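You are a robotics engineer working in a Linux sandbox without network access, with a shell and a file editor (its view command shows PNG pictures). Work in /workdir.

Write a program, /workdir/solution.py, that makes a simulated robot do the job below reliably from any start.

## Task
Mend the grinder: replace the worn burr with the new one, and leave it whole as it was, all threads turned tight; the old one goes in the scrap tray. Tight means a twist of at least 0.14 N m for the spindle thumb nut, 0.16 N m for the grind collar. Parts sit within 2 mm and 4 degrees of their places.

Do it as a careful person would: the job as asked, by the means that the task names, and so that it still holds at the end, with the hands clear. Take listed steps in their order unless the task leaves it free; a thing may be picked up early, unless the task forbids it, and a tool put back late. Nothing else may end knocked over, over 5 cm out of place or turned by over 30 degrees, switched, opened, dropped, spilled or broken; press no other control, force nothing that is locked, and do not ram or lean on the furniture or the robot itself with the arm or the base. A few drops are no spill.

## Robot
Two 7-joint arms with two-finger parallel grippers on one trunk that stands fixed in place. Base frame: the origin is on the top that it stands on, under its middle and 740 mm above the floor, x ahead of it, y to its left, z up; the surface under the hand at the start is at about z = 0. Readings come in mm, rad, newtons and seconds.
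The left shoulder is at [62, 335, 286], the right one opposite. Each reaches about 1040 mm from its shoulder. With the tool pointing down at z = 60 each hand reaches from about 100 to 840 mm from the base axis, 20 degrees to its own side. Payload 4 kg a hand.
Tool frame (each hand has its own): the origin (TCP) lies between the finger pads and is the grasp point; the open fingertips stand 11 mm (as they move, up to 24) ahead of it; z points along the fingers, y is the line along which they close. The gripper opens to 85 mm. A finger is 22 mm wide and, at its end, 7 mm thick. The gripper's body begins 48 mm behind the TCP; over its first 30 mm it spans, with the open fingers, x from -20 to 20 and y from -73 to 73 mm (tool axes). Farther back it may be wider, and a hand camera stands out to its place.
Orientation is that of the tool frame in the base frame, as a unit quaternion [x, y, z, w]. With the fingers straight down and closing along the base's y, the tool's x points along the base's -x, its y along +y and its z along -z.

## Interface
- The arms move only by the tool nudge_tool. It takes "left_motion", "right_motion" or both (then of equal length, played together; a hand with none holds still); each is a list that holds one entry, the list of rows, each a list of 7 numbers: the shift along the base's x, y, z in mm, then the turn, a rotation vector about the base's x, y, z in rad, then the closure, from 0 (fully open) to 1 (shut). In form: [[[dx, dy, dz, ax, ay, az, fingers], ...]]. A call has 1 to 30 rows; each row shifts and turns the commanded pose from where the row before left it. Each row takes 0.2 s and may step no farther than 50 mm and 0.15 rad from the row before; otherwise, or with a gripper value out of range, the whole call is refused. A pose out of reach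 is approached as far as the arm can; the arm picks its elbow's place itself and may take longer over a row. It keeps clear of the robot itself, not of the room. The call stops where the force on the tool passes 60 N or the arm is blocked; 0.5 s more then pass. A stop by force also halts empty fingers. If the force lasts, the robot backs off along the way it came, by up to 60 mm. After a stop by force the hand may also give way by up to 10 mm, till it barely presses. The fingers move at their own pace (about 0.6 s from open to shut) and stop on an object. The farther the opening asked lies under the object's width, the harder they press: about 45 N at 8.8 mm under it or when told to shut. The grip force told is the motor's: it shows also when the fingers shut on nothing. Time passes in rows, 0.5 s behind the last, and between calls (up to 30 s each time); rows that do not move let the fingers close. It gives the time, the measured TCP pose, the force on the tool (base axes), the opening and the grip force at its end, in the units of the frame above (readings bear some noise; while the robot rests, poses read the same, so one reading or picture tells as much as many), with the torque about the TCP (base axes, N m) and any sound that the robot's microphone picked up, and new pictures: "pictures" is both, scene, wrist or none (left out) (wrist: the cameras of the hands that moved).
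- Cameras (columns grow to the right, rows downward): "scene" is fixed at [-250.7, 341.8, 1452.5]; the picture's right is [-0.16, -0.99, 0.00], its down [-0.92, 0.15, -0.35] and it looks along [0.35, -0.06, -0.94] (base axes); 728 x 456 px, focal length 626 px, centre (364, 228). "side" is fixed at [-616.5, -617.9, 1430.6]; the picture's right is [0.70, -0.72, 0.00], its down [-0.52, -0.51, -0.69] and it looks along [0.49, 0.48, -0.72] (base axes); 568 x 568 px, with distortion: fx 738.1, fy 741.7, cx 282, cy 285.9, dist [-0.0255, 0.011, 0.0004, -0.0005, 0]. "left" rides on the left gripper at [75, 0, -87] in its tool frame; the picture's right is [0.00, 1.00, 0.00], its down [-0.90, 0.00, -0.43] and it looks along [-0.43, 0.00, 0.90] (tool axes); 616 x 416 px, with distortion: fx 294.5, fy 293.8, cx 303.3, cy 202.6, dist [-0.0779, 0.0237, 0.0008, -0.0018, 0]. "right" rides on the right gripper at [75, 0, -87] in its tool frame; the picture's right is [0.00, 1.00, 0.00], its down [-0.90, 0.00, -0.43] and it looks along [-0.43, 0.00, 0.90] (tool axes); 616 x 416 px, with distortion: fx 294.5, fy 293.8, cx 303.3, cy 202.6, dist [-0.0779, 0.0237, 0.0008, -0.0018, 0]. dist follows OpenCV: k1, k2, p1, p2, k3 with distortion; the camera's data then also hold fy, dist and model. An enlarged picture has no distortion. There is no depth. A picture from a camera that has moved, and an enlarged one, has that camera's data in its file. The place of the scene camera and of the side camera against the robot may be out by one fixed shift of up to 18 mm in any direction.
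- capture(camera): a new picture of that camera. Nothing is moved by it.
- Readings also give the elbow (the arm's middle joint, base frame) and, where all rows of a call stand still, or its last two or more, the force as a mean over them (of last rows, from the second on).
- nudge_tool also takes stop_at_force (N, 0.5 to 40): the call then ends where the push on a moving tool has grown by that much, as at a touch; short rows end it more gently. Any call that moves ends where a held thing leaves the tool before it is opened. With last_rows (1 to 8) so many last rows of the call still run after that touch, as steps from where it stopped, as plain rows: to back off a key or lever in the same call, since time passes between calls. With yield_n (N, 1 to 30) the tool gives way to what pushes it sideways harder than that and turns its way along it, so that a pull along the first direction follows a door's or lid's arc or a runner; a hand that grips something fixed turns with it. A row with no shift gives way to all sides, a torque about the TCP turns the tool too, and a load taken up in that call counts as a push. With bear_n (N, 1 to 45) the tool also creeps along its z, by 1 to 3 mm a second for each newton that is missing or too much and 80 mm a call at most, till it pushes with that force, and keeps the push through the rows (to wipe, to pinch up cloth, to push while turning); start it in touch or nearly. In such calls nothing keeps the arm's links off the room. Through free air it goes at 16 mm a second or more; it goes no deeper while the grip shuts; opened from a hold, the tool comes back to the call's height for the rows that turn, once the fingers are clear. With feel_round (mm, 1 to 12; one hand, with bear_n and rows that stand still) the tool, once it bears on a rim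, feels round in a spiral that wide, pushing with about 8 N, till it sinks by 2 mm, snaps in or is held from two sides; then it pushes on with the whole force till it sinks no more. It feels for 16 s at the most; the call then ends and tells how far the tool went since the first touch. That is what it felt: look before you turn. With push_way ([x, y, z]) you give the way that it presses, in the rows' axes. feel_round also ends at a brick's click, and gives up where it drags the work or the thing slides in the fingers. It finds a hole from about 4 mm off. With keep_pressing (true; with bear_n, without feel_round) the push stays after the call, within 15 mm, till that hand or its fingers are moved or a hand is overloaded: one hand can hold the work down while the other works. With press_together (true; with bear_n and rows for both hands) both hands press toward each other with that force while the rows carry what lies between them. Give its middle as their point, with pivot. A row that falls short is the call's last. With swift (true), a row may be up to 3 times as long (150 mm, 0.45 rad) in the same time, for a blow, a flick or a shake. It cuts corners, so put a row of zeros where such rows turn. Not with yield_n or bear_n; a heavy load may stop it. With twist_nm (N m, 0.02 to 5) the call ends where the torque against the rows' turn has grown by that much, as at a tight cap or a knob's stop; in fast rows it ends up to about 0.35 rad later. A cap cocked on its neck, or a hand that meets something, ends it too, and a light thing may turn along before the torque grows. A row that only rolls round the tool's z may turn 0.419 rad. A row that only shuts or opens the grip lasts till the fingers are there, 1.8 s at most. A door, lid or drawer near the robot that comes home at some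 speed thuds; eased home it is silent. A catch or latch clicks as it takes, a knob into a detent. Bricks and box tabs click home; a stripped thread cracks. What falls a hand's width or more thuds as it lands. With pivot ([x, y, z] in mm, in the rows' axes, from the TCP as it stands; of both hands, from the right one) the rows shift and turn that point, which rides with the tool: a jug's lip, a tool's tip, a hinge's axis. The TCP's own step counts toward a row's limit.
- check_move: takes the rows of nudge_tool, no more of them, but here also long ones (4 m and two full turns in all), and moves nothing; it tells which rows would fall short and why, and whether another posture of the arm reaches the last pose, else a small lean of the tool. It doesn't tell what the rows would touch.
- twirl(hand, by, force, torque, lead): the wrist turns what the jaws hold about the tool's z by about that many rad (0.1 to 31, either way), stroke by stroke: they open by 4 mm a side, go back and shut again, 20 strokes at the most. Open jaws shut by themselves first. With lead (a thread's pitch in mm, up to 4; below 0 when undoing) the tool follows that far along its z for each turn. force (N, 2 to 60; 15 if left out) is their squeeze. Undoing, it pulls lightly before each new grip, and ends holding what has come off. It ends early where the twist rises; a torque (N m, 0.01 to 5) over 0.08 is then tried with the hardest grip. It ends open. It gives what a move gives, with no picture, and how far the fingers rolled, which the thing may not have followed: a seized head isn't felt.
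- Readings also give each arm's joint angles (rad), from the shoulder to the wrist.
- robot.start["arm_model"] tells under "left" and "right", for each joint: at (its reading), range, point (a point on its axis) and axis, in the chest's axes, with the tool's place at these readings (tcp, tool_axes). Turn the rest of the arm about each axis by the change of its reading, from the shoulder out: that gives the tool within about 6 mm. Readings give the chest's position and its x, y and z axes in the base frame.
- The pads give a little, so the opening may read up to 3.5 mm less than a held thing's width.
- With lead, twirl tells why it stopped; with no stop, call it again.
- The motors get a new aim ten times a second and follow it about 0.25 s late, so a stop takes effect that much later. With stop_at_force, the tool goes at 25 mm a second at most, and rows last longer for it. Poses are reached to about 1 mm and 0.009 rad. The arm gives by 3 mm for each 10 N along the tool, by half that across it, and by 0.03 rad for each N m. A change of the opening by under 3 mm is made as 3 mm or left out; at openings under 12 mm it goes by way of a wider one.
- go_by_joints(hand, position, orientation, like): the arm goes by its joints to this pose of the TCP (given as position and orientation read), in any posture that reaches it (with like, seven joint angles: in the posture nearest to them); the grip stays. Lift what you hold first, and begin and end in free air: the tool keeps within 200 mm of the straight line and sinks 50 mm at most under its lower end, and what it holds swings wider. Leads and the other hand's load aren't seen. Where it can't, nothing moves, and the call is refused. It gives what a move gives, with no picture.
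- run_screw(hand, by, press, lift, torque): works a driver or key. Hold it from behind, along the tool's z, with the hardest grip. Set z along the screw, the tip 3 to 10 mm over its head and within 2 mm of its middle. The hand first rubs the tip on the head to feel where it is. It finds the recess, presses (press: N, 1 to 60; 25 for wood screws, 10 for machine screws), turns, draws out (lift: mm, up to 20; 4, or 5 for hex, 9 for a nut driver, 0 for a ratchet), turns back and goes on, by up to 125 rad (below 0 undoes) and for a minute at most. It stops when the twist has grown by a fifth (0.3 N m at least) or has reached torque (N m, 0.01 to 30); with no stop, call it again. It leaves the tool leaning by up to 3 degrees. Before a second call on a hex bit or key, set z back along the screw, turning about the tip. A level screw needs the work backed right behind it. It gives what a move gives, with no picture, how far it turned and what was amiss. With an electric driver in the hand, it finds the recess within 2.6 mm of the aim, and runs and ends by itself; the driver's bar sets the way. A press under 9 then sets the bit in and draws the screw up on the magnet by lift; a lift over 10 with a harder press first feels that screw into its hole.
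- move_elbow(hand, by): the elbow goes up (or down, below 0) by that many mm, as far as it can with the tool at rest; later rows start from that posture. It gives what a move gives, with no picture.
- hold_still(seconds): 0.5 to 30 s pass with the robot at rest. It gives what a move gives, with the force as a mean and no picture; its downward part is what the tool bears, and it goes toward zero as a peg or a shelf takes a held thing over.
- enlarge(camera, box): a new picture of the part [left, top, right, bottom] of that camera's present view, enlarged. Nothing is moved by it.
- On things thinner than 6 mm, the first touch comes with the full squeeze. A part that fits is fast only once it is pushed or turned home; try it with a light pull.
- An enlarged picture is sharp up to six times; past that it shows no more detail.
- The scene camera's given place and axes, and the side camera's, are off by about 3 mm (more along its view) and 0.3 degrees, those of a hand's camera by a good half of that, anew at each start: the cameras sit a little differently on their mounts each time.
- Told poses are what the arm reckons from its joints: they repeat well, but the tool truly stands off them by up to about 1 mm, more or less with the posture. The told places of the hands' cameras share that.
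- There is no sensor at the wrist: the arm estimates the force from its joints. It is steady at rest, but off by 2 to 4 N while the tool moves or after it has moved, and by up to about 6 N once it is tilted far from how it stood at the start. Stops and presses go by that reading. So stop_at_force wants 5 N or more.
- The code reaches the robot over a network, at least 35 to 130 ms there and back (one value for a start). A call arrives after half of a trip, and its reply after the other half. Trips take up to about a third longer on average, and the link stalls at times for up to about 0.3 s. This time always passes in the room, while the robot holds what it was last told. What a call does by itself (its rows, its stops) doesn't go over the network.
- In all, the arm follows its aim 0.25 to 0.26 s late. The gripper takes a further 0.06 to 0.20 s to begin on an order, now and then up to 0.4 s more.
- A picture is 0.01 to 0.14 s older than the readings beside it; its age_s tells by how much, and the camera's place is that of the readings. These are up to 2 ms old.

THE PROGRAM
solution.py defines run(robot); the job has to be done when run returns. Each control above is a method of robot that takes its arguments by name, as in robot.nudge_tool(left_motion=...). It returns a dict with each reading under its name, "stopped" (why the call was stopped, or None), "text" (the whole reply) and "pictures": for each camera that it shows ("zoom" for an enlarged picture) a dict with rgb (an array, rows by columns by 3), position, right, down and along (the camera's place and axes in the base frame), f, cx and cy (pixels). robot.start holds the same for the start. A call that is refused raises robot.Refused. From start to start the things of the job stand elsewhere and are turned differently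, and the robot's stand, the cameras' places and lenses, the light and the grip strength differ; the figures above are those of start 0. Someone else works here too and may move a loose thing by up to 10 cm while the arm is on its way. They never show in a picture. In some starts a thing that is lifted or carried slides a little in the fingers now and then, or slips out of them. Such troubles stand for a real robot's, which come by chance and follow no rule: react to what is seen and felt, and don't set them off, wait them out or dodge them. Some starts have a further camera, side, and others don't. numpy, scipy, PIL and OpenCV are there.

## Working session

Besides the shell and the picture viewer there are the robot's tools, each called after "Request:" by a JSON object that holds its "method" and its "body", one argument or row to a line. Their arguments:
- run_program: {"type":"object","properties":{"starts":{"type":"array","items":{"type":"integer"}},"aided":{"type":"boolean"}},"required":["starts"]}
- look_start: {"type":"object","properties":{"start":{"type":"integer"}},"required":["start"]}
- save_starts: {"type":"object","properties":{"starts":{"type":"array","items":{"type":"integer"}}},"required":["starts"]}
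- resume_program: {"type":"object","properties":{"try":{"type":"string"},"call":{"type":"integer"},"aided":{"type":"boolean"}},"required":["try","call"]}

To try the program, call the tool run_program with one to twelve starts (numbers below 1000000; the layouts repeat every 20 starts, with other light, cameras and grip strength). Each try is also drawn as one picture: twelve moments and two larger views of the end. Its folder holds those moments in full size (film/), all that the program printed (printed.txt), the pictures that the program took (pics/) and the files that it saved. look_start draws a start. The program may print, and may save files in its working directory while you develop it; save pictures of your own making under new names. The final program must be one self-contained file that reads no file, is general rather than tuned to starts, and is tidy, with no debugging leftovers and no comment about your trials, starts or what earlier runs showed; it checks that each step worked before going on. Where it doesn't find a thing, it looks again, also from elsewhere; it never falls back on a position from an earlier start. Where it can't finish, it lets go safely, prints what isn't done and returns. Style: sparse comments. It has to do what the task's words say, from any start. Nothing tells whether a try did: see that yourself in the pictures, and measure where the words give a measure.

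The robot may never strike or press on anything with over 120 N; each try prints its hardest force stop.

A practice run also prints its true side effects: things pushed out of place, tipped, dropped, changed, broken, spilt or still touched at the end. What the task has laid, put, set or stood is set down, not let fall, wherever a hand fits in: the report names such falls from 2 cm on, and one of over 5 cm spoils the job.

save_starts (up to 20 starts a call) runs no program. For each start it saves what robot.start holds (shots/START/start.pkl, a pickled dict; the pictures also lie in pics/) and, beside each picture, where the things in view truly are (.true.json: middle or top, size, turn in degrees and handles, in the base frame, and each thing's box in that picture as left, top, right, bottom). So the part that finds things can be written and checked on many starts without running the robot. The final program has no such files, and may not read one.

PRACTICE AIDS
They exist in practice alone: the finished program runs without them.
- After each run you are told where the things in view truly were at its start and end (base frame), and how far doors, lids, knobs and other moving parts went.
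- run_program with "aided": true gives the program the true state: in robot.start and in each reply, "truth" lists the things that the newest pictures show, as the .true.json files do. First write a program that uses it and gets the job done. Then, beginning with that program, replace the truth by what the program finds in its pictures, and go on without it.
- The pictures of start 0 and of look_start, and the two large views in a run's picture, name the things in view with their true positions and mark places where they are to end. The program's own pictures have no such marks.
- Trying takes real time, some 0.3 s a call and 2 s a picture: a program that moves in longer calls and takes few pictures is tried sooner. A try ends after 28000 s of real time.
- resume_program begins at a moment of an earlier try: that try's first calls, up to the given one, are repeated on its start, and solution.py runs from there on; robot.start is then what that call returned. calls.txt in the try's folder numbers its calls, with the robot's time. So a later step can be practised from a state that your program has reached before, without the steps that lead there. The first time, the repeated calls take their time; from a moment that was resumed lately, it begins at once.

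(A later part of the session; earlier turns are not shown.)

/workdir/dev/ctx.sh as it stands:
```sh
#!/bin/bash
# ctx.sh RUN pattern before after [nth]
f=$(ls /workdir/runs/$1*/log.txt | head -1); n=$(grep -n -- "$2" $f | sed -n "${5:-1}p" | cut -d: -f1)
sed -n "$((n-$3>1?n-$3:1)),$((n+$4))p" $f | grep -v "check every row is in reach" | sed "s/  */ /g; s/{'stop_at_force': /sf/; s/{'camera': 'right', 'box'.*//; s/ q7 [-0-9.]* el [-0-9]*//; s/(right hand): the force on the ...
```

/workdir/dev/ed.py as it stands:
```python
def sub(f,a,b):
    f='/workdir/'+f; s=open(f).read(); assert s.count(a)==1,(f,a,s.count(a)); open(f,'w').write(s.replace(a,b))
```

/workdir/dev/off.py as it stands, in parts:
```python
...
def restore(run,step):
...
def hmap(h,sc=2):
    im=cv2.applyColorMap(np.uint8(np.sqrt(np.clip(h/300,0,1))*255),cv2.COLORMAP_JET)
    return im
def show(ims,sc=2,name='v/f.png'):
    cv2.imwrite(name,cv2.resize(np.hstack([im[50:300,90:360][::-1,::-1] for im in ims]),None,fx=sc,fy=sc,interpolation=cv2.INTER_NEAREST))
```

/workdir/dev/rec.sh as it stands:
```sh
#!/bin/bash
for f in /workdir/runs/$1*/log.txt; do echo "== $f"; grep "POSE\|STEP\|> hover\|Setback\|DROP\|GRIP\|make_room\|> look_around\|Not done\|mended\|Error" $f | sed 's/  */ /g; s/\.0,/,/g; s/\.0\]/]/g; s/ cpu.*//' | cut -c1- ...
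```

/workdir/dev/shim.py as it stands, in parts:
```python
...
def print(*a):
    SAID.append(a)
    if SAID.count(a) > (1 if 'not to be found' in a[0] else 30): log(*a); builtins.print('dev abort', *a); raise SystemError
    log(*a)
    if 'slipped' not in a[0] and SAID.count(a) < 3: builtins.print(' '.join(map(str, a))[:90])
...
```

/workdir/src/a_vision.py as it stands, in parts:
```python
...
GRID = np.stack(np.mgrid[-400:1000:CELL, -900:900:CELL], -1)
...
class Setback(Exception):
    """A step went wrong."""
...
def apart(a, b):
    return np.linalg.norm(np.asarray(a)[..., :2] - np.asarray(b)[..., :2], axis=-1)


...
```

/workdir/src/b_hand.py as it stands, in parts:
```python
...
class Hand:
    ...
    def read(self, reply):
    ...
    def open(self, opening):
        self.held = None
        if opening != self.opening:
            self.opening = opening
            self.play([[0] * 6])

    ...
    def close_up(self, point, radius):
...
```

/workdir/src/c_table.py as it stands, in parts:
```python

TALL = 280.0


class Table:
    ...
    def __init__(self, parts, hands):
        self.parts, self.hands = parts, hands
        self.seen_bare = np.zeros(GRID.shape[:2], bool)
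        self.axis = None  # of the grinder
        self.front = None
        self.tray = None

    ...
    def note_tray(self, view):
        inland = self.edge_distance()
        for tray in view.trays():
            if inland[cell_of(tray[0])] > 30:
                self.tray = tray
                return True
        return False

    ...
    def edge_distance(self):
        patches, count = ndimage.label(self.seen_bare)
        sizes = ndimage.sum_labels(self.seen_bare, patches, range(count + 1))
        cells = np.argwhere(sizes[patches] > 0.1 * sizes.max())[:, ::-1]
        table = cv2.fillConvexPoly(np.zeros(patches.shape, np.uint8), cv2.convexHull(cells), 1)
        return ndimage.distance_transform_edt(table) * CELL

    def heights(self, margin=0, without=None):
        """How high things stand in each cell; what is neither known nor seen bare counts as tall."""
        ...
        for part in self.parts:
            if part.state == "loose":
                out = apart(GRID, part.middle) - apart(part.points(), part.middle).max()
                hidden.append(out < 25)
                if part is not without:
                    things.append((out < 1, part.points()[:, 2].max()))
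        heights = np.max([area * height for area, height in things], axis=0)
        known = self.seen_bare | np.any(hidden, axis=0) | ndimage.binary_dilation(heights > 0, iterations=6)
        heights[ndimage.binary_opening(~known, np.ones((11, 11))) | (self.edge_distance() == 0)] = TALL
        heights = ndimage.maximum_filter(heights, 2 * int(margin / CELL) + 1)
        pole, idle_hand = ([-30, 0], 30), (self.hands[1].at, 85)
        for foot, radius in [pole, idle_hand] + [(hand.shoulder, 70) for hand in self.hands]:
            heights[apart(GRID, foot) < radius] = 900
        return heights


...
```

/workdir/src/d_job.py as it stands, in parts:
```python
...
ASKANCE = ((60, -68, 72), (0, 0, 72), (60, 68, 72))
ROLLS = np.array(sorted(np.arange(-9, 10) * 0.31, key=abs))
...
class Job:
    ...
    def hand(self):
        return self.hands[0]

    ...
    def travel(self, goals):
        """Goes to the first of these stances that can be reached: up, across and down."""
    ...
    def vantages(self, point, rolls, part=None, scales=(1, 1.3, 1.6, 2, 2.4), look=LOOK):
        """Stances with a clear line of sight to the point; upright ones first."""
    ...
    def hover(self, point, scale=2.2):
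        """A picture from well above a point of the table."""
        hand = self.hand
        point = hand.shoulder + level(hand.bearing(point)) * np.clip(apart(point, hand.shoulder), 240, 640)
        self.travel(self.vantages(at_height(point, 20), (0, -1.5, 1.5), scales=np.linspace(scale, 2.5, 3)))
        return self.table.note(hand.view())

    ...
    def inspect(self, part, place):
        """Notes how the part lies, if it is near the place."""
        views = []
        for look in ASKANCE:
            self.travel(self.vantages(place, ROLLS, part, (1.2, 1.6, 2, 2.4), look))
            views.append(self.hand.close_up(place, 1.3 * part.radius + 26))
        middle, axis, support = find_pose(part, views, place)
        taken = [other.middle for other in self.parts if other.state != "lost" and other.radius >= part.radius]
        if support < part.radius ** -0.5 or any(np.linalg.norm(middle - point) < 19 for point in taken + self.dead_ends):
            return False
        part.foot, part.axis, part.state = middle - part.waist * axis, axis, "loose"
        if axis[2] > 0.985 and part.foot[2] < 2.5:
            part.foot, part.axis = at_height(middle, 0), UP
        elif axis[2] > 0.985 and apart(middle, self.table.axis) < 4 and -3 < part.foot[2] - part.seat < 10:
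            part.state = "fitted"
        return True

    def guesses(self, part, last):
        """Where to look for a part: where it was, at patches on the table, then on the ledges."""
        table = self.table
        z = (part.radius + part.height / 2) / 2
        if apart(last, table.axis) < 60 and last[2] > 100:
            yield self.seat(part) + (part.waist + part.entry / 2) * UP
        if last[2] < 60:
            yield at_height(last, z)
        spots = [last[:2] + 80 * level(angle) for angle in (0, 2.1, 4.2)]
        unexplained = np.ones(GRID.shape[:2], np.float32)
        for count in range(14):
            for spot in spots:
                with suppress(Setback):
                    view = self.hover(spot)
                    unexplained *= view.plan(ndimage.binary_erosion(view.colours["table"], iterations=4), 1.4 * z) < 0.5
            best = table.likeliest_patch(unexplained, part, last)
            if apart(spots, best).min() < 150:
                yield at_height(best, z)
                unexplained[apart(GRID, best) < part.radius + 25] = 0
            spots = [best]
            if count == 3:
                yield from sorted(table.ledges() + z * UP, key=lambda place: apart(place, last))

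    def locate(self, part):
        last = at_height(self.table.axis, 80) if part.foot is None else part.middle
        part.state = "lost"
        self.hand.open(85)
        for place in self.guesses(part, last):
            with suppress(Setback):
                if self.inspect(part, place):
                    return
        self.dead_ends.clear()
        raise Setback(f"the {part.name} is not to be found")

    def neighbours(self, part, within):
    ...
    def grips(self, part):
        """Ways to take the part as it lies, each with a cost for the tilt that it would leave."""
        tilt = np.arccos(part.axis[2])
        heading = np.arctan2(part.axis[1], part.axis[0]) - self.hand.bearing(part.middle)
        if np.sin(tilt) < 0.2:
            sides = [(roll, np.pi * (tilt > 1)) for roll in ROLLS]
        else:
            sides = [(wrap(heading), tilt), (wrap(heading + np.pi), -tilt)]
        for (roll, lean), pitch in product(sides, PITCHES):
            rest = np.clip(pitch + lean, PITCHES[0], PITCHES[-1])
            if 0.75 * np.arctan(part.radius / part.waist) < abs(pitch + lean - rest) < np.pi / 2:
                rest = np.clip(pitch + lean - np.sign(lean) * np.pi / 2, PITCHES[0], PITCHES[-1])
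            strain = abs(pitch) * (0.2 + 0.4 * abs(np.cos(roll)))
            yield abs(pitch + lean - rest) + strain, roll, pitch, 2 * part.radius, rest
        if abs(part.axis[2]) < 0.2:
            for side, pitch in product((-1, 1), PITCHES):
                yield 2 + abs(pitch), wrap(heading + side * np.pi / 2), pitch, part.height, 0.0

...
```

Request:
{"method": "run_program", "body": {
  "starts": [40,42,44,46,47,48,51,52,58,59],
  "aided": true
}}

```text
start 40: the program ran to its end; ended at 993 s after 836 calls; force stops 0; side effects: decaf nut on the floor; picture: runs/028_start40/film.png
truly, at the start (base frame, mm): new burr middle [86.0, -58.0, 11.0], turned 42.0 degrees; amber bean hopper middle [212.0, 174.0, 179.0], turned -78.0 degrees; timber hopper lid middle [212.0, 174.0, 215.0], turned -78.0 degrees; grind collar middle [212.0, 174.0, 139.0], turned -78.0 degrees; decaf scrap top [268.0, 15.0, 4.0], turned 2.0 degrees; grinder leaflet middle [352.0, 534.0, 133.0], turned -91.0 degrees; scrap tray middle [268.0, 15.0, 13.0], turned 2.0 degrees; decaf grinder body middle [190.0, 170.0, 79.0], turned -78.0 degrees
truly, at the end (base frame, mm): new burr middle [86.0, -58.0, 11.0], turned 42.0 degrees; outer burr ring middle [512.0, -40.0, 14.0], turned -116.0 degrees; amber bean hopper middle [421.0, 17.0, 28.0], turned -107.0 degrees; timber hopper lid middle [416.0, 129.0, 14.0], turned -99.0 degrees; grind collar middle [405.0, -96.0, 18.0], turned 161.0 degrees; worn burr middle [212.0, 174.0, 137.0], turned -78.0 degrees; decaf scrap top [268.0, 15.0, 4.0], turned 2.0 degrees
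Setback: the nut is not to be found
dev abort Setback: the nut is not to be found

start 42: the program ran to its end; ended at 964 s after 695 calls; force stops 0; side effects: none; picture: runs/028_start42/film.png
truly, at the start (base frame, mm): new burr middle [400.0, 22.0, 11.0], turned 121.0 degrees; amber bean hopper middle [328.0, 124.0, 179.0], turned -85.0 degrees; timber hopper lid middle [328.0, 124.0, 215.0], turned -85.0 degrees; grind collar middle [328.0, 124.0, 139.0], turned -85.0 degrees; decaf scrap top [218.0, -102.0, 4.0], turned -65.0 degrees; decaf grinder body middle [306.0, 122.0, 79.0], turned -85.0 degrees; scrap tray middle [218.0, -102.0, 13.0], turned -65.0 degrees
truly, at the end (base frame, mm): new burr middle [328.0, 124.0, 137.0], turned -155.0 degrees; amber bean hopper middle [328.0, 125.0, 179.0], turned -85.0 degrees; timber hopper lid middle [328.0, 124.0, 215.0], turned -88.0 degrees; grind collar middle [328.0, 124.0, 139.0], turned -166.0 degrees; worn burr middle [212.0, -96.0, 15.0], turned -87.0 degrees; decaf scrap top [218.0, -102.0, 4.0], turned -65.0 degrees; scrap tray middle [218.0, -102.0, 13.0], turned -65.0 degrees; decaf grinder body middle [306.0, 122.0, 79.0], turned -85.0 degrees
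The grinder is mended.

start 44: the program ran to its end; ended at 1117 s after 885 calls; force stops 0; side effects: decaf ring was dropped, not set down; decaf collar was dropped, not set down; decaf burr worn was dropped, not set down; picture: runs/028_start44/film.png
truly, at the start (base frame, mm): new burr middle [96.0, -75.0, 11.0], turned 89.0 degrees; amber bean hopper middle [343.0, 28.0, 179.0], turned -99.0 degrees; timber hopper lid middle [343.0, 28.0, 215.0], turned -99.0 degrees; grind collar middle [343.0, 28.0, 139.0], turned -99.0 degrees; decaf scrap top [313.0, -157.0, 4.0], turned -30.0 degrees; decaf grinder body middle [321.0, 31.0, 79.0], turned -99.0 degrees
truly, at the end (base frame, mm): new burr middle [343.0, 28.0, 137.0], turned 40.0 degrees; amber bean hopper middle [343.0, 28.0, 179.0], turned -95.0 degrees; timber hopper lid middle [343.0, 28.0, 215.0], turned 138.0 degrees; grind collar middle [343.0, 28.0, 139.0], turned -179.0 degrees; worn burr middle [308.0, -157.0, 15.0], turned -101.0 degrees; decaf scrap top [313.0, -157.0, 4.0], turned -30.0 degrees; scrap tray middle [313.0, -157.0, 13.0], turned -30.0 degrees; decaf grinder body middle [321.0, 31.0, 79.0], turned -99.0 degrees
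The grinder is mended.

start 46: the program ran to its end; ended at 1718 s after 1624 calls; force stops 0; side effects: none; picture: runs/028_start46/film.png
truly, at the start (base frame, mm): new burr middle [163.0, 18.0, 11.0], turned 31.0 degrees; amber bean hopper middle [372.0, 185.0, 179.0], turned -90.0 degrees; timber hopper lid middle [372.0, 185.0, 215.0], turned -90.0 degrees; grind collar middle [372.0, 185.0, 139.0], turned -90.0 degrees; decaf scrap top [393.0, 30.0, 4.0], turned -31.0 degrees; scrap tray middle [393.0, 30.0, 13.0], turned -31.0 degrees
truly, at the end (base frame, mm): new burr middle [164.0, 16.0, 11.0], turned 32.0 degrees; outer burr ring middle [237.0, -32.0, 14.0], turned 105.0 degrees; amber bean hopper middle [331.0, -104.0, 28.0], turned -95.0 degrees; timber hopper lid middle [553.0, -4.0, 14.0], turned -114.0 degrees; spindle thumb nut middle [320.0, -10.0, 10.0], turned -160.0 degrees; grind collar middle [493.0, -100.0, 18.0], turned 157.0 degrees; worn burr middle [372.0, 185.0, 137.0], turned -90.0 degrees; decaf scrap top [415.0, 17.0, 4.0], turned -27.0 degrees; scrap tray middle [415.0, 17.0, 13.0], turned -27.0 degrees; decaf grinder body middle [349.0, 185.0, 79.0], turned -90.0 degrees
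Setback: the nut can't be stood up
Setback: the nut can't be stood up
Not done: take off the nut, scrap the worn burr, fit the new burr, fit the nut, fit the ri

start 47: the program ran to its end; ended at 1138 s after 859 calls; force stops 0; side effects: none; picture: runs/028_start47/film.png
truly, at the start (base frame, mm): new burr middle [120.0, -21.0, 11.0], turned 128.0 degrees; amber bean hopper middle [275.0, 60.0, 179.0], turned -91.0 degrees; timber hopper lid middle [275.0, 60.0, 215.0], turned -91.0 degrees; grind collar middle [275.0, 60.0, 139.0], turned -91.0 degrees; decaf scrap top [281.0, -230.0, 4.0], turned -91.0 degrees; decaf grinder body middle [253.0, 61.0, 79.0], turned -91.0 degrees; grinder leaflet middle [442.0, 448.0, 133.0], turned -79.0 degrees; scrap tray middle [281.0, -230.0, 13.0], turned -91.0 degrees
truly, at the end (base frame, mm): new burr middle [275.0, 61.0, 137.0], turned -178.0 degrees; amber bean hopper middle [275.0, 61.0, 179.0], turned -91.0 degrees; timber hopper lid middle [275.0, 61.0, 215.0], turned -91.0 degrees; grind collar middle [275.0, 60.0, 139.0], turned 101.0 degrees; worn burr middle [285.0, -228.0, 15.0], turned -127.0 degrees; decaf scrap top [281.0, -230.0, 4.0], turned -91.0 degrees; scrap tray middle [281.0, -230.0, 13.0], turned -91.0 degrees; decaf grinder body middle [253.0, 61.0, 79.0], turned -91.0 degrees; grinder leaflet middle [442.0, 448.0, 133.0], turned -79.0 degrees
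The grinder is mended.

start 48: the program ran to its end; ended at 989 s after 741 calls; force stops 0; side effects: none; picture: runs/028_start48/film.png
truly, at the start (base frame, mm): new burr middle [126.0, -1.0, 11.0], turned -83.0 degrees; amber bean hopper middle [282.0, 66.0, 179.0], turned -103.0 degrees; timber hopper lid middle [282.0, 66.0, 215.0], turned -103.0 degrees; grind collar middle [282.0, 66.0, 139.0], turned -103.0 degrees; decaf scrap top [109.0, -130.0, 4.0], turned 128.0 degrees; decaf grinder body middle [260.0, 71.0, 79.0], turned -103.0 degrees; grinder leaflet middle [505.0, 332.0, 133.0], turned -97.0 degrees
truly, at the end (base frame, mm): new burr middle [282.0, 65.0, 137.0], turned -47.0 degrees; amber bean hopper middle [282.0, 66.0, 179.0], turned -108.0 degrees; timber hopper lid middle [283.0, 66.0, 215.0], turned -105.0 degrees; grind collar middle [282.0, 66.0, 139.0], turned -157.0 degrees; worn burr middle [116.0, -132.0, 15.0], turned -109.0 degrees; decaf scrap top [109.0, -130.0, 4.0], turned 128.0 degrees; scrap tray middle [109.0, -130.0, 13.0], turned 128.0 degrees; decaf grinder body middle [260.0, 71.0, 79.0], turned -103.0 degrees
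The grinder is mended.

start 51: the program ran to its end; ended at 1477 s after 1152 calls; force stops 1, the hardest at 75 N; side effects: decaf hopper was dropped, not set down; decaf collar was dropped, not set down; picture: runs/028_start51/film.png
truly, at the start (base frame, mm): new burr middle [509.0, 121.0, 11.0], turned -140.0 degrees; amber bean hopper middle [550.0, -103.0, 179.0], turned 175.0 degrees; timber hopper lid middle [550.0, -103.0, 215.0], turned 175.0 degrees; grind collar middle [550.0, -103.0, 139.0], turned 175.0 degrees; decaf scrap top [260.0, -86.0, 4.0], turned 175.0 degrees; decaf grinder body middle [552.0, -81.0, 79.0], turned 175.0 degrees; scrap tray middle [260.0, -86.0, 13.0], turned 175.0 degrees
truly, at the end (base frame, mm): new burr middle [550.0, -103.0, 137.0], turned -161.0 degrees; outer burr ring middle [551.0, -103.0, 137.0], turned 39.0 degrees; amber bean hopper middle [517.0, -469.0, 28.0], turned 151.0 degrees; timber hopper lid middle [528.0, -305.0, 14.0], turned 153.0 degrees; spindle thumb nut middle [550.0, -103.0, 156.0], turned 149.0 degrees; grind collar middle [550.0, -103.0, 139.0], turned 49.0 degrees; worn burr middle [261.0, -84.0, 15.0], turned -159.0 degrees; decaf scrap top [260.0, -86.0, 4.0], turned 175.0 degrees; scrap tray middle [260.0, -86.0, 13.0], turned 175.0 degrees
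Setback: the fingers missed the hopper
Setback: the hopper is not to be found
dev abort Setback: the hopper is not to be found

start 52: the program ran to its end; ended at 1366 s after 1053 calls; force stops 0; side effects: none; picture: runs/028_start52/film.png
truly, at the start (base frame, mm): new burr middle [337.0, -59.0, 11.0], turned 134.0 degrees; amber bean hopper middle [144.0, 83.0, 179.0], turned 15.0 degrees; timber hopper lid middle [144.0, 83.0, 215.0], turned 15.0 degrees; grind collar middle [144.0, 83.0, 139.0], turned 15.0 degrees; decaf scrap top [422.0, 167.0, 4.0], turned 15.0 degrees; decaf grinder body middle [150.0, 62.0, 79.0], turned 15.0 degrees; scrap tray middle [422.0, 167.0, 13.0], turned 15.0 degrees
truly, at the end (base frame, mm): new burr middle [144.0, 83.0, 137.0], turned 164.0 degrees; amber bean hopper middle [143.0, 83.0, 179.0], turned 15.0 degrees; timber hopper lid middle [143.0, 84.0, 215.0], turned 50.0 degrees; grind collar middle [144.0, 84.0, 139.0], turned -76.0 degrees; worn burr middle [415.0, 168.0, 15.0], turned -10.0 degrees; decaf scrap top [422.0, 167.0, 4.0], turned 15.0 degrees; scrap tray middle [422.0, 167.0, 13.0], turned 15.0 degrees; decaf grinder body middle [150.0, 62.0, 79.0], turned 15.0 degrees
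The grinder is mended.

start 58: the program ran to its end; ended at 1433 s after 1182 calls; force stops 0; side effects: none; picture: runs/028_start58/film.png
truly, at the start (base frame, mm): new burr middle [197.0, 104.0, 11.0], turned -66.0 degrees; amber bean hopper middle [387.0, 119.0, 179.0], turned -120.0 degrees; timber hopper lid middle [387.0, 119.0, 215.0], turned -120.0 degrees; grind collar middle [387.0, 119.0, 139.0], turned -120.0 degrees; decaf scrap top [250.0, -137.0, 4.0], turned -120.0 degrees; decaf grinder body middle [367.0, 130.0, 79.0], turned -120.0 degrees; scrap tray middle [250.0, -137.0, 13.0], turned -120.0 degrees; grinder leaflet middle [672.0, 184.0, 133.0], turned -124.0 degrees
truly, at the end (base frame, mm): new burr middle [387.0, 119.0, 137.0], turned -84.0 degrees; amber bean hopper middle [387.0, 118.0, 179.0], turned -125.0 degrees; timber hopper lid middle [386.0, 119.0, 215.0], turned -119.0 degrees; grind collar middle [387.0, 119.0, 139.0], turned -15.0 degrees; worn burr middle [248.0, -132.0, 15.0], turned 180.0 degrees; decaf scrap top [250.0, -137.0, 4.0], turned -120.0 degrees; scrap tray middle [250.0, -137.0, 13.0], turned -120.0 degrees; decaf grinder body middle [367.0, 130.0, 79.0], turned -120.0 degrees
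Setback: the hopper does not go on
The grinder is mended.

start 59: the program ran to its end; ended at 541 s after 457 calls; force stops 0; side effects: none; picture: runs/028_start59/film.png
truly, at the start (base frame, mm): new burr middle [287.0, 2.0, 11.0], turned 112.0 degrees; amber bean hopper middle [251.0, 130.0, 179.0], turned -90.0 degrees; timber hopper lid middle [251.0, 130.0, 215.0], turned -90.0 degrees; grind collar middle [251.0, 130.0, 139.0], turned -90.0 degrees; decaf scrap top [260.0, -160.0, 4.0], turned -90.0 degrees; scrap tray middle [260.0, -160.0, 13.0], turned -90.0 degrees; decaf grinder body middle [228.0, 130.0, 79.0], turned -90.0 degrees
truly, at the end (base frame, mm): new burr middle [287.0, 2.0, 11.0], turned 112.0 degrees; amber bean hopper middle [250.0, 131.0, 179.0], turned -90.0 degrees; timber hopper lid middle [431.0, 19.0, 14.0], turned -114.0 degrees; grind collar middle [251.0, 130.0, 139.0], turned -90.0 degrees; decaf scrap top [260.0, -160.0, 4.0], turned -90.0 degrees; grinder leaflet middle [504.0, 381.0, 133.0], turned -92.0 degrees; decaf grinder body middle [228.0, 130.0, 79.0], turned -90.0 degrees
Setback: the hopper is not to be found
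dev abort Setback: the hopper is not to be found
```

```bash
cd /workdir; grep -c DROP runs/028*/log.txt | cut -d: -f2 | tr '\n' ' '; grep -c look_around runs/028*/log.txt | cut -d: -f2| tr '\n' ' '; echo; export W=150; echo == 40;  dev/ctx.sh 028_start40 "DROP nut" 1 4 | cut -c1-120; grep "TRUTH nut" runs/028_start40/log.txt | tail -4;  echo == 46; dev/rec.sh 028_start46 | grep -A400 "DROP nut" | grep -v "hover\|slipped" | sed 's/ joints.*//' | head -9;  echo == 59; dev/rec.sh 028_start59 | grep -v "hover\|slipped\|sup -\|STEP" | head -6; echo == 51;  dev/rec.sh 028_start51 | grep -A400 "STEP 11" | grep -v "hover\|slipped\|sup -" | head -12; dev/ctx.sh 028_start51 "missed the hopper" 10 3
```

```text
2 3 4 2 5 2 4 5 5 1 0 0 1 0 0 0 0 1 4 0 
== 40
DROP nut
 #283 t409.3 r n5 d[ 81. -19.9 -0.9] a-0.58 o26 -> [292.4, 154.1, 208.6] w 25.7 g 0.1 F [0.5, 0.8, -0.2] Mz -0.03 
 TRUTH nut [614.0, 167.0, 17.0] 37 -140.0
 #284 t410.3 r n1 d[0. 0. 0.] a0.00 o6 -> [292.5, 153.9, 209.7] w 5.3 g 0.0 F [0.2, 0.7, -0.8] Mz 0.12 ['heard: thud']
 TRUTH nut [639.0, 108.0, -483.0] 79 138.0
        TRUTH nut [614.0, 167.0, 17.0] 37 -140.0
        TRUTH nut [639.0, 108.0, -483.0] 79 138.0
        TRUTH nut [330.0, -642.0, -728.0] 82 -120.0
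        TRUTH nut [180.0, -679.0, -730.0] 90 -141.0
== 46
DROP nut
 POSE 318 nut at [452. -40. 9.] -> [465.2 -35.4 17. ] tilt 102 head -27 sup 0.12 truth ([320, -10, 10], 90, -160.0) err 147.6
 POSE 330 nut at [480. 12. 9.] -> [489.7 13.3 14.9] tilt 73 head 158 sup 0.12 truth ([320, -10, 10], 90, -160.0) err 171.3
 POSE 345 nut at [403. 13. 13.] -> [403.5 -15.5 36.7] tilt 113 head 62 sup 0.11 truth ([320, -10, 10], 90, -160.0) err 87.8
 POSE 354 nut at [361. 38. 13.] -> [365.5 11.8 37.6] tilt 111 head 63 sup 0.09 truth ([320, -10, 10], 90, -160.0) err 57.5
 POSE 363 nut at [396. 161. 131.] -> [372.1 182.2 144.5] tilt 22 head 86 sup 0.21 truth ([320, -10, 10], 90, -160.0) err 240.3
 POSE 372 nut at [348. 161. 131.] -> [368.9 173.6 128.4] tilt 162 head -93 sup 0.11 truth ([320, -10, 10], 90, -160.0) err 223.9
 POSE 382 nut at [552. -4. 29.] -> [552.3 -3. 23.1] tilt 159 head 165 sup 0.21 truth ([320, -10, 10], 90, -160.0) err 232.8
 POSE 391 nut at [320. -96. 57.] -> [ 302.3 -106.2 59. ] tilt 116 head 2 sup 0.07 truth ([320, -10, 10], 90, -160.0) err 109.4
== 59
== /workdir/runs/028_start59/log.txt
DROP hopper
 POSE 103 hopper at [276. 107. 150.] -> [250.6 132.2 174.9] tilt 1 head -100 sup 0.12 truth ([250, 131, 179], 0, -90.0) err 4.3
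 POSE 112 hopper at [228. 107. 150.] -> [252.9 129.4 136.2] tilt 173 head -53 sup 0.08 truth ([250, 131, 179], 0, -90.0) err 42.9
 POSE 121 hopper at [276. 155. 150.] -> [251. 129.3 135. ] tilt 175 head -80 sup 0.09 truth ([250, 131, 179], 0, -90.0) err 44.0
 POSE 130 hopper at [228. 155. 150.] -> [251.1 131.4 175.5] tilt 2 head 148 sup 0.09 truth ([250, 131, 179], 0, -90.0) err 3.7
== 51
STEP 11 fit the hopper call 789 t 1018.1
DROP hopper
 POSE 839 hopper at [ 528. -304. 48.] -> [ 525.3 -308.7 -10.6] tilt 165 head -132 sup 0.07 truth ([517, -469, 28], 0, 151.0) err 165.1
 POSE 848 hopper at [ 526. -127. 150.] -> [ 547.4 -107.9 130.3] tilt 165 head -128 sup 0.11 truth ([517, -469, 28], 0, 151.0) err 376.5
 POSE 857 hopper at [ 574. -127. 150.] -> [ 547. -104.9 131.2] tilt 170 head -145 sup 0.14 truth ([517, -469, 28], 0, 151.0) err 379.6
 POSE 866 hopper at [526. -79. 150.] -> [ 550.9 -102.5 135.5] tilt 179 head 178 sup 0.17 truth ([517, -469, 28], 0, 151.0) err 383.5
 POSE 875 hopper at [285. -88. 32.] -> [298.4 -68.9 5.8] tilt 81 head 174 sup 0.02 truth ([517, -469, 28], 0, 151.0) err 456.5
 POSE 885 hopper at [574. -79. 150.] -> [ 552.6 -101.9 137.4] tilt 180 head 18 sup 0.08 truth ([517, -469, 28], 0, 151.0) err 384.7
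 POSE 895 hopper at [237. -84. 32.] -> [243.8 -69.4 36.5] tilt 72 head 85 sup 0.03 truth ([517, -469, 28], 0, 151.0) err 484.1
 POSE 905 hopper at [530. -16. 38.] -> [527.1 -17.4 11.5] tilt 92 head 174 sup 0.08 truth ([517, -469, 28], 0, 151.0) err 452.0
 POSE 920 hopper at [586. -21. 38.] -> [560.7 -12.7 45.2] tilt 96 head 85 sup 0.04 truth ([517, -469, 28], 0, 151.0) err 458.8
 POSE 977 hopper at [ 692. -492. 28.] -> [ 704.8 -523.9 51.7] tilt 115 head 85 sup 0.01 truth ([517, -469, 28], 0, 151.0) err 197.1
 POSE 83 hopper at [ 472. -272. 28.] -> [ 473.9 -274.9 28.9] tilt 90 head -101 sup 0.36 truth ([473.0, -275.0, 29.0], 90, 169.0) err 0.9
 < inspect (hopper [ 472. -272. 28.5]) = True
 > fetch (hopper)
 #85 t83.2 r n1 d[0. 0. 0.] a0.00 o74 -> [403.0, -200.3, 132.2] w 74.4 g 0.0 F [-0.3, 0.1, -1.6] Mz 0.04 
 #87 t88.3 r n22 d[ 70.1 -77.9 -18.3] a2.80 o74 -> [473.7, -278.2, 112.9] w 74.4 g 0.1 F [-0.4, 0.1, 1.1] Mz -0.07 
 #88 t91.8 r n15 d[ 0. 0. -72.8] a0.00 o74 sf9} -> [473.6, -277.7, 40.0] w 74.4 g 0.0 F [0.3, 0.8, -0.7] Mz -0.03 
 #89 t92.8 r n1 d[0. 0. 0.] a0.00 o42 -> [474.5, -276.3, 42.6] w 47.7 g 13.0 F [0.8, 2.8, 5.0] Mz -0.17 
 TRUTH hopper [472.0, -288.0, 35.0] 69 167.0
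Setback: the fingers missed the hopper
 #90 t94.6 r n1 d[0. 0. 0.] a0.00 o62 -> [475.2, -275.5, 44.0] w 62.1 g 0.1 F [0.6, 0.8, -1.2] Mz -0.02 
 TRUTH hopper [475.0, -293.0, 35.0] 66 166.0
 #91 t95.7 r n3 d[-0. 0. 63.] a-0.00 o62 -> [473.8, -277.7, 103.5] w 62.1 g 0.1 F [0.7, 0.5, -0.7] Mz 0.0 
```

```bash
cd /workdir && export W=210; grep -n "stopped" runs/028_start51/log.txt | grep -v "changed by\|twist\|torque" | cut -c1-420 | head -3; dev/ctx.sh 028_start51 "passed\|over 60\|limit" 6 3;  W=150 dev/rec.sh 028_start46 | grep -A400 "DROP nut" | grep -v "hover\|slipped\|sup 0.[012]\|sup -" | sed 's/ joints.*//' | head -6; dev/ctx.sh 028_start46 "GRIP nut" 3 22 | grep -v "TRUTH tray" | cut -c1-140
```

```text
373:    #232 t274.7 r n3 d[  0.1   0.1 -49.1] a0.00 o33  -> [380.6, 130.1, 167.2] w 33.3 g 0.1 F [0.3, -0.3, -0.5] Mz 0.13 q7 0.087 el 19 ['heard: thud', 'stopped in row 3 (right hand): the held thing left the tool; the commanded pose is now the measured one']
553:    #362 t474.9 r n4 d[ 24.1  12.4 -60. ] a-0.00 o6  -> [372.0, -172.3, 105.9] w 6.7 g 0.1 F [-0.5, -0.2, 0.8] Mz -0.01 q7 -0.211 el -43 ['heard: thud', 'stopped in row 4 (right hand): the held thing left the tool; the commanded pose is now the measured one']
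748:    #478 t581.1 r n7 d[  0.    0.  150.1] a-0.00 o6  -> [372.5, -172.6, 112.2] w 5.6 g 0.1 F [1.6, 1.1, -0.2] Mz -0.04 q7 -0.134 el -32 ['stopped in row 5 (right hand): the held thing left the tool; the commanded pose is now the measured one']
 > inspect (hopper [ 336. -468. 28.5])
 #1149 t1474.6 r n12 d[-246.2 33.4 -7.9] a-1.43 o85 -> [211.4, -404.0, 315.2] w 84.8 g 0.2 F [12.0, 15.5, 1.5] Mz 1.02 ['hardest press of base, trunk or arm so far: 62 N']
 #1150 t1475.5 r n2 d[-4.7 -2.9 -1.7] a-0.03 o85 -> [213.5, -402.5, 316.5] w 84.8 g 0.1 F [28.5, 45.2, 9.2] Mz 2.56 ['hardest press of base, trunk or arm so far: 62 N']
 > hover ([ 336. -468.])
 #1152 t1476.8 r n11 d[118.8 -63.4 -3.5] a1.23 o85 -> [213.6, -401.0, 319.5] w 84.8 g 0.1 F [0.0, -1.1, -1.4] Mz 0.01 ['hardest press of base, trunk or arm so far: 62 N', 'stopped in row 3 (right hand): the for
Setback: the hopper is not to be found
END call 1152 t 1476.8 cpu 208.8
DROP nut
 POSE 468 nut at [320. -16. 9.] -> [319.5 -9.7 10. ] tilt 90 head 110 sup 0.43 truth ([320, -10, 10], 90, -160.0) err 0.6
 > make_room (nut)
 POSE 501 nut at [319. -10. 9.] -> [319.9 -9.7 9.6] tilt 90 head 110 sup 0.47 truth ([320, -10, 10], 90, -160.0) err 0.6
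 > make_room (nut)
 POSE 537 nut at [320. -10. 9.] -> [319.6 -9.8 9.7] tilt 89 head 110 sup 0.45 truth ([320, -10, 10], 90, -160.0) err 0.5
 TRUTH new burr [163.0, 18.0, 11.0] 0 31.0
 TRUTH hopper [372.0, 185.0, 179.0] 0 -90.0
 TRUTH lid [372.0, 185.0, 215.0] 0 -90.0
 TRUTH collar [372.0, 185.0, 139.0] 0 -90.0
STEP 0 find the grinder call 0 t 0 cpu 0.4
 #1 t0.0 capture {'camera': 'scene'}
 #2 t0.0 capture {'camera': 'side'}
 #3 t0.0 capture {'camera': 'right'}
 #4 t0.0 capture {'camera': 'left'}
 #6 t6.0 l n23 d[-74. 354.3 19. ] a2.84 o85 -> [179.9, 631.4, 500.9] w 85.2 g 0.0 F [1.7, -0.7, 0.2] Mz -0.09 
 #8 t10.2 r n17 d[ -30.2 198. -160.7] a-2.10 o85 -> [341.7, 144.6, 287.0] w 85.2 g 0.1 F [0.0, 1.4, 0.1] Mz 0.08 
 TRUTH body [349.0, 185.0, 79.0] 0 -90.0
 #9 t10.2 enlarge 
 < find_face (lid [364.44 183.19 214.5 ] 28) = ([373.83 185.58 214.03] 0.96)
 < measure (lid [364.44 183.19 201. ]) = [373.85 185.65 201. ]
 #11 t13.9 r n13 d[-8.1 61.6 -0.1] a-1.51 o85 -> [334.1, 205.7, 287.0] w 85.2 g 0.0 F [-0.9, -0.1, -1.4] Mz 0.16 
 #12 t13.9 enlarge 
 < find_face (lid [373.85 185.65 214.5 ] 12) = ([372.5 182.94 213.92] 0.93)
```

```bash
cd /workdir && cat > /tmp/t.py <<'E'
exec(open('dev/off.py').read())
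ims=[]
for run,step,at in (('028_start51',11,(517,-469)),('028_start46',5,(320,-10))):
    job=restore(run,step); im=hmap(job.table.heights(8)); im[apart(GRID,at)<8]=255; ims.append(im)
show(ims)
a=cv2.imread('v/f.png'); b=np.hstack([cv2.resize(cv2.imread(sorted(glob.glob('runs/%s/film/*'%r))[k]),(540,338)) for r,k in (('028_start51',-1),('028_start46',3))])
cv2.imwrite('v/f.png',np.vstack([a,b]))
E
python3 /tmp/t.py
```

```text
(no output)
```

View /workdir/v/f.png

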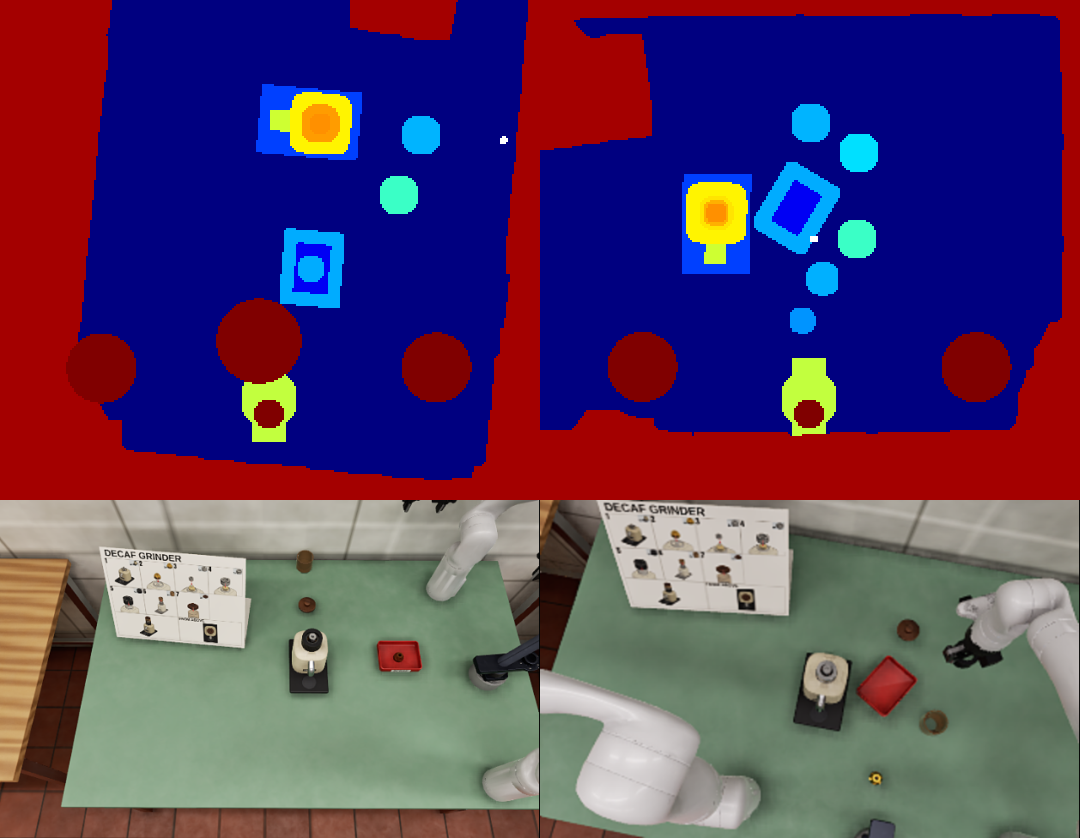

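```bash
cd /workdir && export W=150; grep "TRUTH tray" runs/028_start46/log.txt | head; dev/ctx.sh 028_start46 "TRUTH tray \[4" 4 0;  grep "#1149 \|#1150 \|#1147 \|#1146 " runs/028_start51/log.txt | sed 's/.*->//' | cut -c1-110; grep -A2000 "STEP 11" runs/028_start51/log.txt | grep "> hover\|> inspect\|POSE\|Setback" | sed 's/  */ /g; s/(hopper//; s/POSE.*sup/sup/; s/truth.*//' | head -64 | tr '\n' ' '; echo; for s in 44 52 58; do grep -B2 -A14 "> look_around" runs/028_start$s/log.txt | grep "look_around\|< measure" | sed 's/  */ /g' | cut -c1-100 | head -5; done; grep -l "hardest press" runs/02*/log.txt
```

```text
        TRUTH tray [393.0, 30.0, 13.0] 0 -31.0
        TRUTH tray [415.0, 17.0, 13.0] 0 -27.0
DROP ring
 #141 t184.8 r n3 d[-35.4 -56.4 -0. ] a0.00 o52 -> [336.2, 128.3, 216.7] w 52.4 g 0.0 F [0.4, 2.4, -1.6] Mz 0.17 ['heard: thud']
 TRUTH new burr [164.0, 16.0, 11.0] 0 32.0
 TRUTH ring [78.0, 58.0, 24.0] 90 19.0
 TRUTH tray [415.0, 17.0, 13.0] 0 -27.0
    #1146 check every row is in reach
 [452.9, -440.3, 321.4] w 84.8 g 0.1 F [1.5, 3.5, 0.6] Mz -0.01 q7 0.099 el 20 ['hardest press of base, trunk 
 [211.4, -404.0, 315.2] w 84.8 g 0.2 F [12.0, 15.5, 1.5] Mz 1.02 q7 -1.429 el -42 ['hardest press of base, tru
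 [213.5, -402.5, 316.5] w 84.8 g 0.1 F [28.5, 45.2, 9.2] Mz 2.56 q7 -1.443 el -41 ['hardest press of base, tru
Setback: the hopper slipped out of the fingers  > hover ([ 495.93 -252.42])  > hover ([ 375.54 -183.37])  > hover ([ 376.7 -322.15])  > hover ([ 516. -460.])  > inspect  [ 516. -460. 28.5])  > hover ([ 516. -460.])  > hover ([ 116. -100.])  > inspect  [ 527.93 -304.39 48.5 ])  sup 0.07   > inspect  [ 526.48 -126.73 150.5 ])  sup 0.11   > inspect  [ 574.48 -126.73 150.5 ])  sup 0.14   > inspect  [526.48 -78.73 150.5 ])  sup 0.17   > inspect  [284.98 -88.27 32.5 ])  sup 0.02   > inspect  [574.48 -78.73 150.5 ])  sup 0.08   > inspect  [237.18 -83.93 32.5 ])  sup 0.03   > inspect  [530.3 -15.54 38.5 ])  sup 0.08   > inspect  [586.07 -20.62 38.5 ])  sup 0.04   > hover ([ -24. -368.])  > inspect  [ -24. -368. 28.5])  > hover ([ -24. -368.])  > hover ([ 596. -488.])  > inspect  [ 596. -488. 28.5])  sup -0.04   > hover ([ 596. -488.])  > hover ([ 224. -464.])  > inspect  [ 224. -464. 28.5])  > hover ([ 224. -464.])  > hover ([456. 112.])  > hover ([ 624. -180.])  > hover ([ 692. -492.])  > inspect  [ 692. -492. 28.5])  sup 0.01   > hover ([ 692. -492.]) Setback: the hopper is not to be found  > hover ([ 495.93 -252.42])  > hover ([ 375.54 -183.37])  > hover ([ 376.7 -322.15])  > hover ([ 516. -460.])  > inspect  [ 516. -460. 28.5])  > hover ([ 516. -460.])  > hover ([ 124. -108.])  > inspect  [ 527.93 -304.39 48.5 ])  sup 0.05   > inspect  [ 526.48 -126.73 150.5 ])  sup 0.1   > inspect  [ 574.48 -126.73 150.5 ])  sup 0.15   > inspect  [526.48 -78.73 150.5 ])  sup 0.15   > inspect  [284.98 -88.27 32.5 ])  sup 0.06   > inspect  [574.48 -78.73 150.5 ])  sup 0.13   > inspect  [237.18 -83.93 32.5 ])  sup 0.03  
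 < measure (nut [ 568.54 -155.87 0. ] (0.00)) = [ 568.77 -156.02 0. ]
 > look_around (nut)
 < measure (hopper [ 476.12 -171.94 0. ]) = [ 475.86 -171.9 0. ]
 < measure (nut [493.87 61.9 0. ] (0.00)) = [493.72 58.61 0. ]
 > look_around (nut)
 < measure (lid [404.41 20.22 0. ]) = None
 > look_around (new burr)
 < measure (collar [216.06 15.69 0. ]) = None
 < measure (nut [ 416.24 -279.79 0. ] (0.00)) = [ 416.3 -279.87 0. ]
 > look_around (nut)
 < measure (ring [ 483.75 -215.56 0. ]) = [ 483.94 -215.6 0. ]
runs/028_start51/log.txt
```

```bash
cd /workdir && export W=200; dev/ctx.sh 028_start51 "> inspect (hopper \[ 516" 0 8;  cat > /tmp/t.py <<'E'
exec(open('dev/off.py').read())
job=restore('028_start51',11); p=job.parts[1]; p.state='lost'; job.hand.opening=85
for look in ASKANCE: print([s[[1,2,3]].round(1).tolist() for s in job.vantages(np.array([516,-460,28.5]),ROLLS,p,(1.2,1.6,2,2.4),look)][:4])
E
python3 /tmp/t.py; ls dev
```

```text
 > inspect (hopper [ 516. -460. 28.5])
 #822 t1049.2 r n8 d[ 73.1 -164. 9.8] a0.94 o85 -> [491.5, -442.7, 323.5] w 84.5 g 0.0 F [-1.9, 7.2, 2.3] Mz -0.27 ['the right forearm leant on something, up to 51 N', 'stopped in row 4 (right hand): 
 > hover ([ 516. -460.])
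 #824 t1050.7 r n4 d[ 20.5 -15.9 -6.4] a-0.24 o85 -> [514.1, -447.3, 317.0] w 83.2 g 0.2 F [-0.3, 23.8, 4.1] Mz -0.3 
 #825 t1051.5 r n1 d[ -2.1 -11.3 0.1] a-0.03 o85 -> [515.3, -448.0, 317.7] w 81.6 g 0.0 F [3.7, 38.6, 3.8] Mz 0.0 
 > hover ([ 116. -100.])
[[591.9, 322.5, 1.1], [327.3, 259.1, -1.2], [618.3, 322.5, 1.4], [391.5, 132.2, -1.7]]
[[575.6, 322.5, -0.0], [571.5, 322.5, -0.3], [571.4, 322.5, 0.3], [533.2, 259.1, 0.5]]
[[421.3, 132.2, -0.2], [451.1, 132.2, -0.5], [395.8, 132.2, 0.2], [481.8, 132.2, -0.8]]
bias.py
build.py
cfg.py
collect.py
ctx.sh
e_flip.py
e_lying.py
ed.py
faces.pkl
insp.py
layouts.py
lib.py
mk.sh
mont.py
off.py
p_pose.py
rec.sh
shim.py
slides.py
t_coarse.py
t_cross.py
t_faces.py
t_faces2.py
t_faces3.py
t_fine.py
t_map.py
t_mc.py
t_nut.py
t_outline.py
t_patch.py
t_polar.py
t_pose.py
t_shift.py
util.py
vis0.py
```

```bash
cd /workdir && python3 - <<'E'
exec(open('dev/ed.py').read())
sub('src/c_table.py','TALL = 280.0\n','TALL, WALL = 280.0, 900.0\n')
sub('src/c_table.py','''        self.axis = None  # of the grinder''','''        self.open_air = np.any([apart(GRID, hand.at) < 130 for hand in hands], axis=0)
        self.axis = None  # of the grinder''')
sub('src/c_table.py','''        heights[ndimage.binary_opening(~known, np.ones((11, 11))) | (self.edge_distance() == 0)] = TALL
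''','''        beyond = self.edge_distance() == 0
        heights[ndimage.binary_opening(~known, np.ones((11, 11))) | beyond] = TALL
        heights[beyond & ~self.open_air] = WALL
''')
sub('src/c_table.py','radius] = 900','radius] = WALL')
sub('src/d_job.py','''            self.travel(self.vantages(place, ROLLS, part, (1.2, 1.6, 2, 2.4), look))
            views.append(self.hand.close_up(place, 1.3 * part.radius + 26))
''','''            with suppress(Setback):
                self.travel(self.vantages(place, ROLLS, part, (1.2, 1.6, 2, 2.4), look))
                views.append(self.hand.close_up(place, 1.3 * part.radius + 26))
        if len(views) < 2:
            return False
''')
sub('src/d_job.py','''        for place in self.guesses(part, last):
            with suppress(Setback):
                if self.inspect(part, place):
                    return
        self.dead_ends.clear()
        raise Setback(f"the {part.name} is not to be found")
''','''        if not any(self.inspect(part, place) for place in self.guesses(part, last)):
            self.dead_ends.clear()
            raise Setback(f"the {part.name} is not to be found")
''')
sub('src/d_job.py','if apart(last, table.axis) < 60 and last[2] > 100:','if apart(last, table.axis) < 150 and last[2] > 100:')
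sub('src/d_job.py','if abs(part.axis[2]) < 0.2:','if abs(part.axis[2]) < 0.2 and part.radius < 25:')
sub('src/d_job.py','''                    view = self.hover(spot)
''','''                    view = self.hover(spot)
                    table.note_tray(view)
''')
E
cat dev/t_map.py | head -40; sed -n 1,30p dev/util.py
```

```text
import sys,pickle,json,glob,time,numpy as np,cv2
np.set_printoptions(suppress=True,precision=2,linewidth=200)
exec(''.join(open(f).read() for f in sorted(glob.glob('src/*.py'))))
class Fake:
    def __init__(s,st): s.start=st; s.st=dict(st)
    def nudge_tool(s,**k):
        for h in ('left','right'):
            if h+'_motion' in k:
                p=np.array(s.st[h+'_position']); R=Rotation.from_quat(s.st[h+'_orientation'])
                for r in k[h+'_motion'][0]:
                    assert np.linalg.norm(r[:3])<=50 and np.linalg.norm(r[3:6])<=0.15,r
                    p=p+r[:3]; R=Rotation.from_rotvec(r[3:6])*R
                s.st[h+'_position']=p; s.st[h+'_orientation']=R.as_quat()
                q=list(s.st[h+'_joint angles']); q[6]*=0.5; s.st[h+"_joint angles"]=q
        return s.st
    def check_move(s,**k): return {'text':'every row is in reach'}
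    def capture(s,camera): return s.start
    def move_elbow(s,**k): return s.st
ims=[]
for n in range(20):
    s=pickle.load(open(f'shots/{n}/start.pkl','rb'))
    T={t['name']:t for f in glob.glob(f'shots/{n}/pics/*.true.json') for t in json.load(open(f))['things']}
    j=Job(Fake(s)); j.measure=lambda p,f,*a,**k:(f,0); j.calibrate=lambda *a:j.overviews()
    t0=time.time(); j.get_ready(); rolls=[]
    for p in j.covers:
        for spot in j.parking_spots(p):
            r=j.choose_roll(p,spot,ROLLS[:9])
            if r is not None: p.foot=spot; p.state='loose'; rolls.append(float(round(r,1))); break
        else: print(n,'no room',p.name)
    f=j.table.front
    print(n,j.hand.name,j.hands[1].at,rolls,'burr roll',j.choose_roll(j.new,j.new.foot),j.choose_roll(j.new,at_height(T['new burr']['centre'],0)),'yaw',np.degrees(np.arctan2(f[0],-f[1])).round(),T['timber hopper lid']['yaw'],round(time.time()-t0,1))
    h=j.table.heights(); im=cv2.applyColorMap(np.clip(np.sqrt(h)*14,0,255).astype(np.uint8),cv2.COLORMAP_TURBO)
    im[(h==0)&~j.table.seen_bare]=90
    cv2.circle(im,tuple(int(v) for v in cell_of(j.hands[1].at)[::-1]),15,(255,0,255),2)
    im=im[::-1,::-1].copy(); cv2.putText(im,str(n),(5,20),0,.7,(0,255,255),2); ims.append(im)
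cv2.imwrite('v/m.png',np.vstack([np.hstack(ims[i:i+4]) for i in range(0,20,4)]))
import json,glob,cv2,numpy as np
def load(f):
    f=f[:-4] if f.endswith('.png') else f
    p={k:(np.array(v) if isinstance(v,list) else v) for k,v in json.load(open(f+'.json')).items()}
    p['rgb']=cv2.imread(f+'.png')[...,::-1].copy()
    return p
def pic(run,name): return load(glob.glob('/workdir/runs/%s*/pics/%s*.png'%(run,name))[0])
def ray(p,u,v):
    K=np.array([[p['f'],0,p['cx']],[0,p.get('fy',p['f']),p['cy']],[0,0,1]])
    x,y=cv2.undistortPoints(np.array([[[u,v]]],float),K,p.get('dist',np.zeros(5)))[0,0]
    d=p['along']+x*p['right']+y*p['down']; return p['position'],d/np.linalg.norm(d)
def tri(rs):
    A=sum(np.eye(3)-np.outer(d,d) for o,d in rs); b=sum((np.eye(3)-np.outer(d,d))@o for o,d in rs)
    return np.linalg.solve(A,b).round(1)
```

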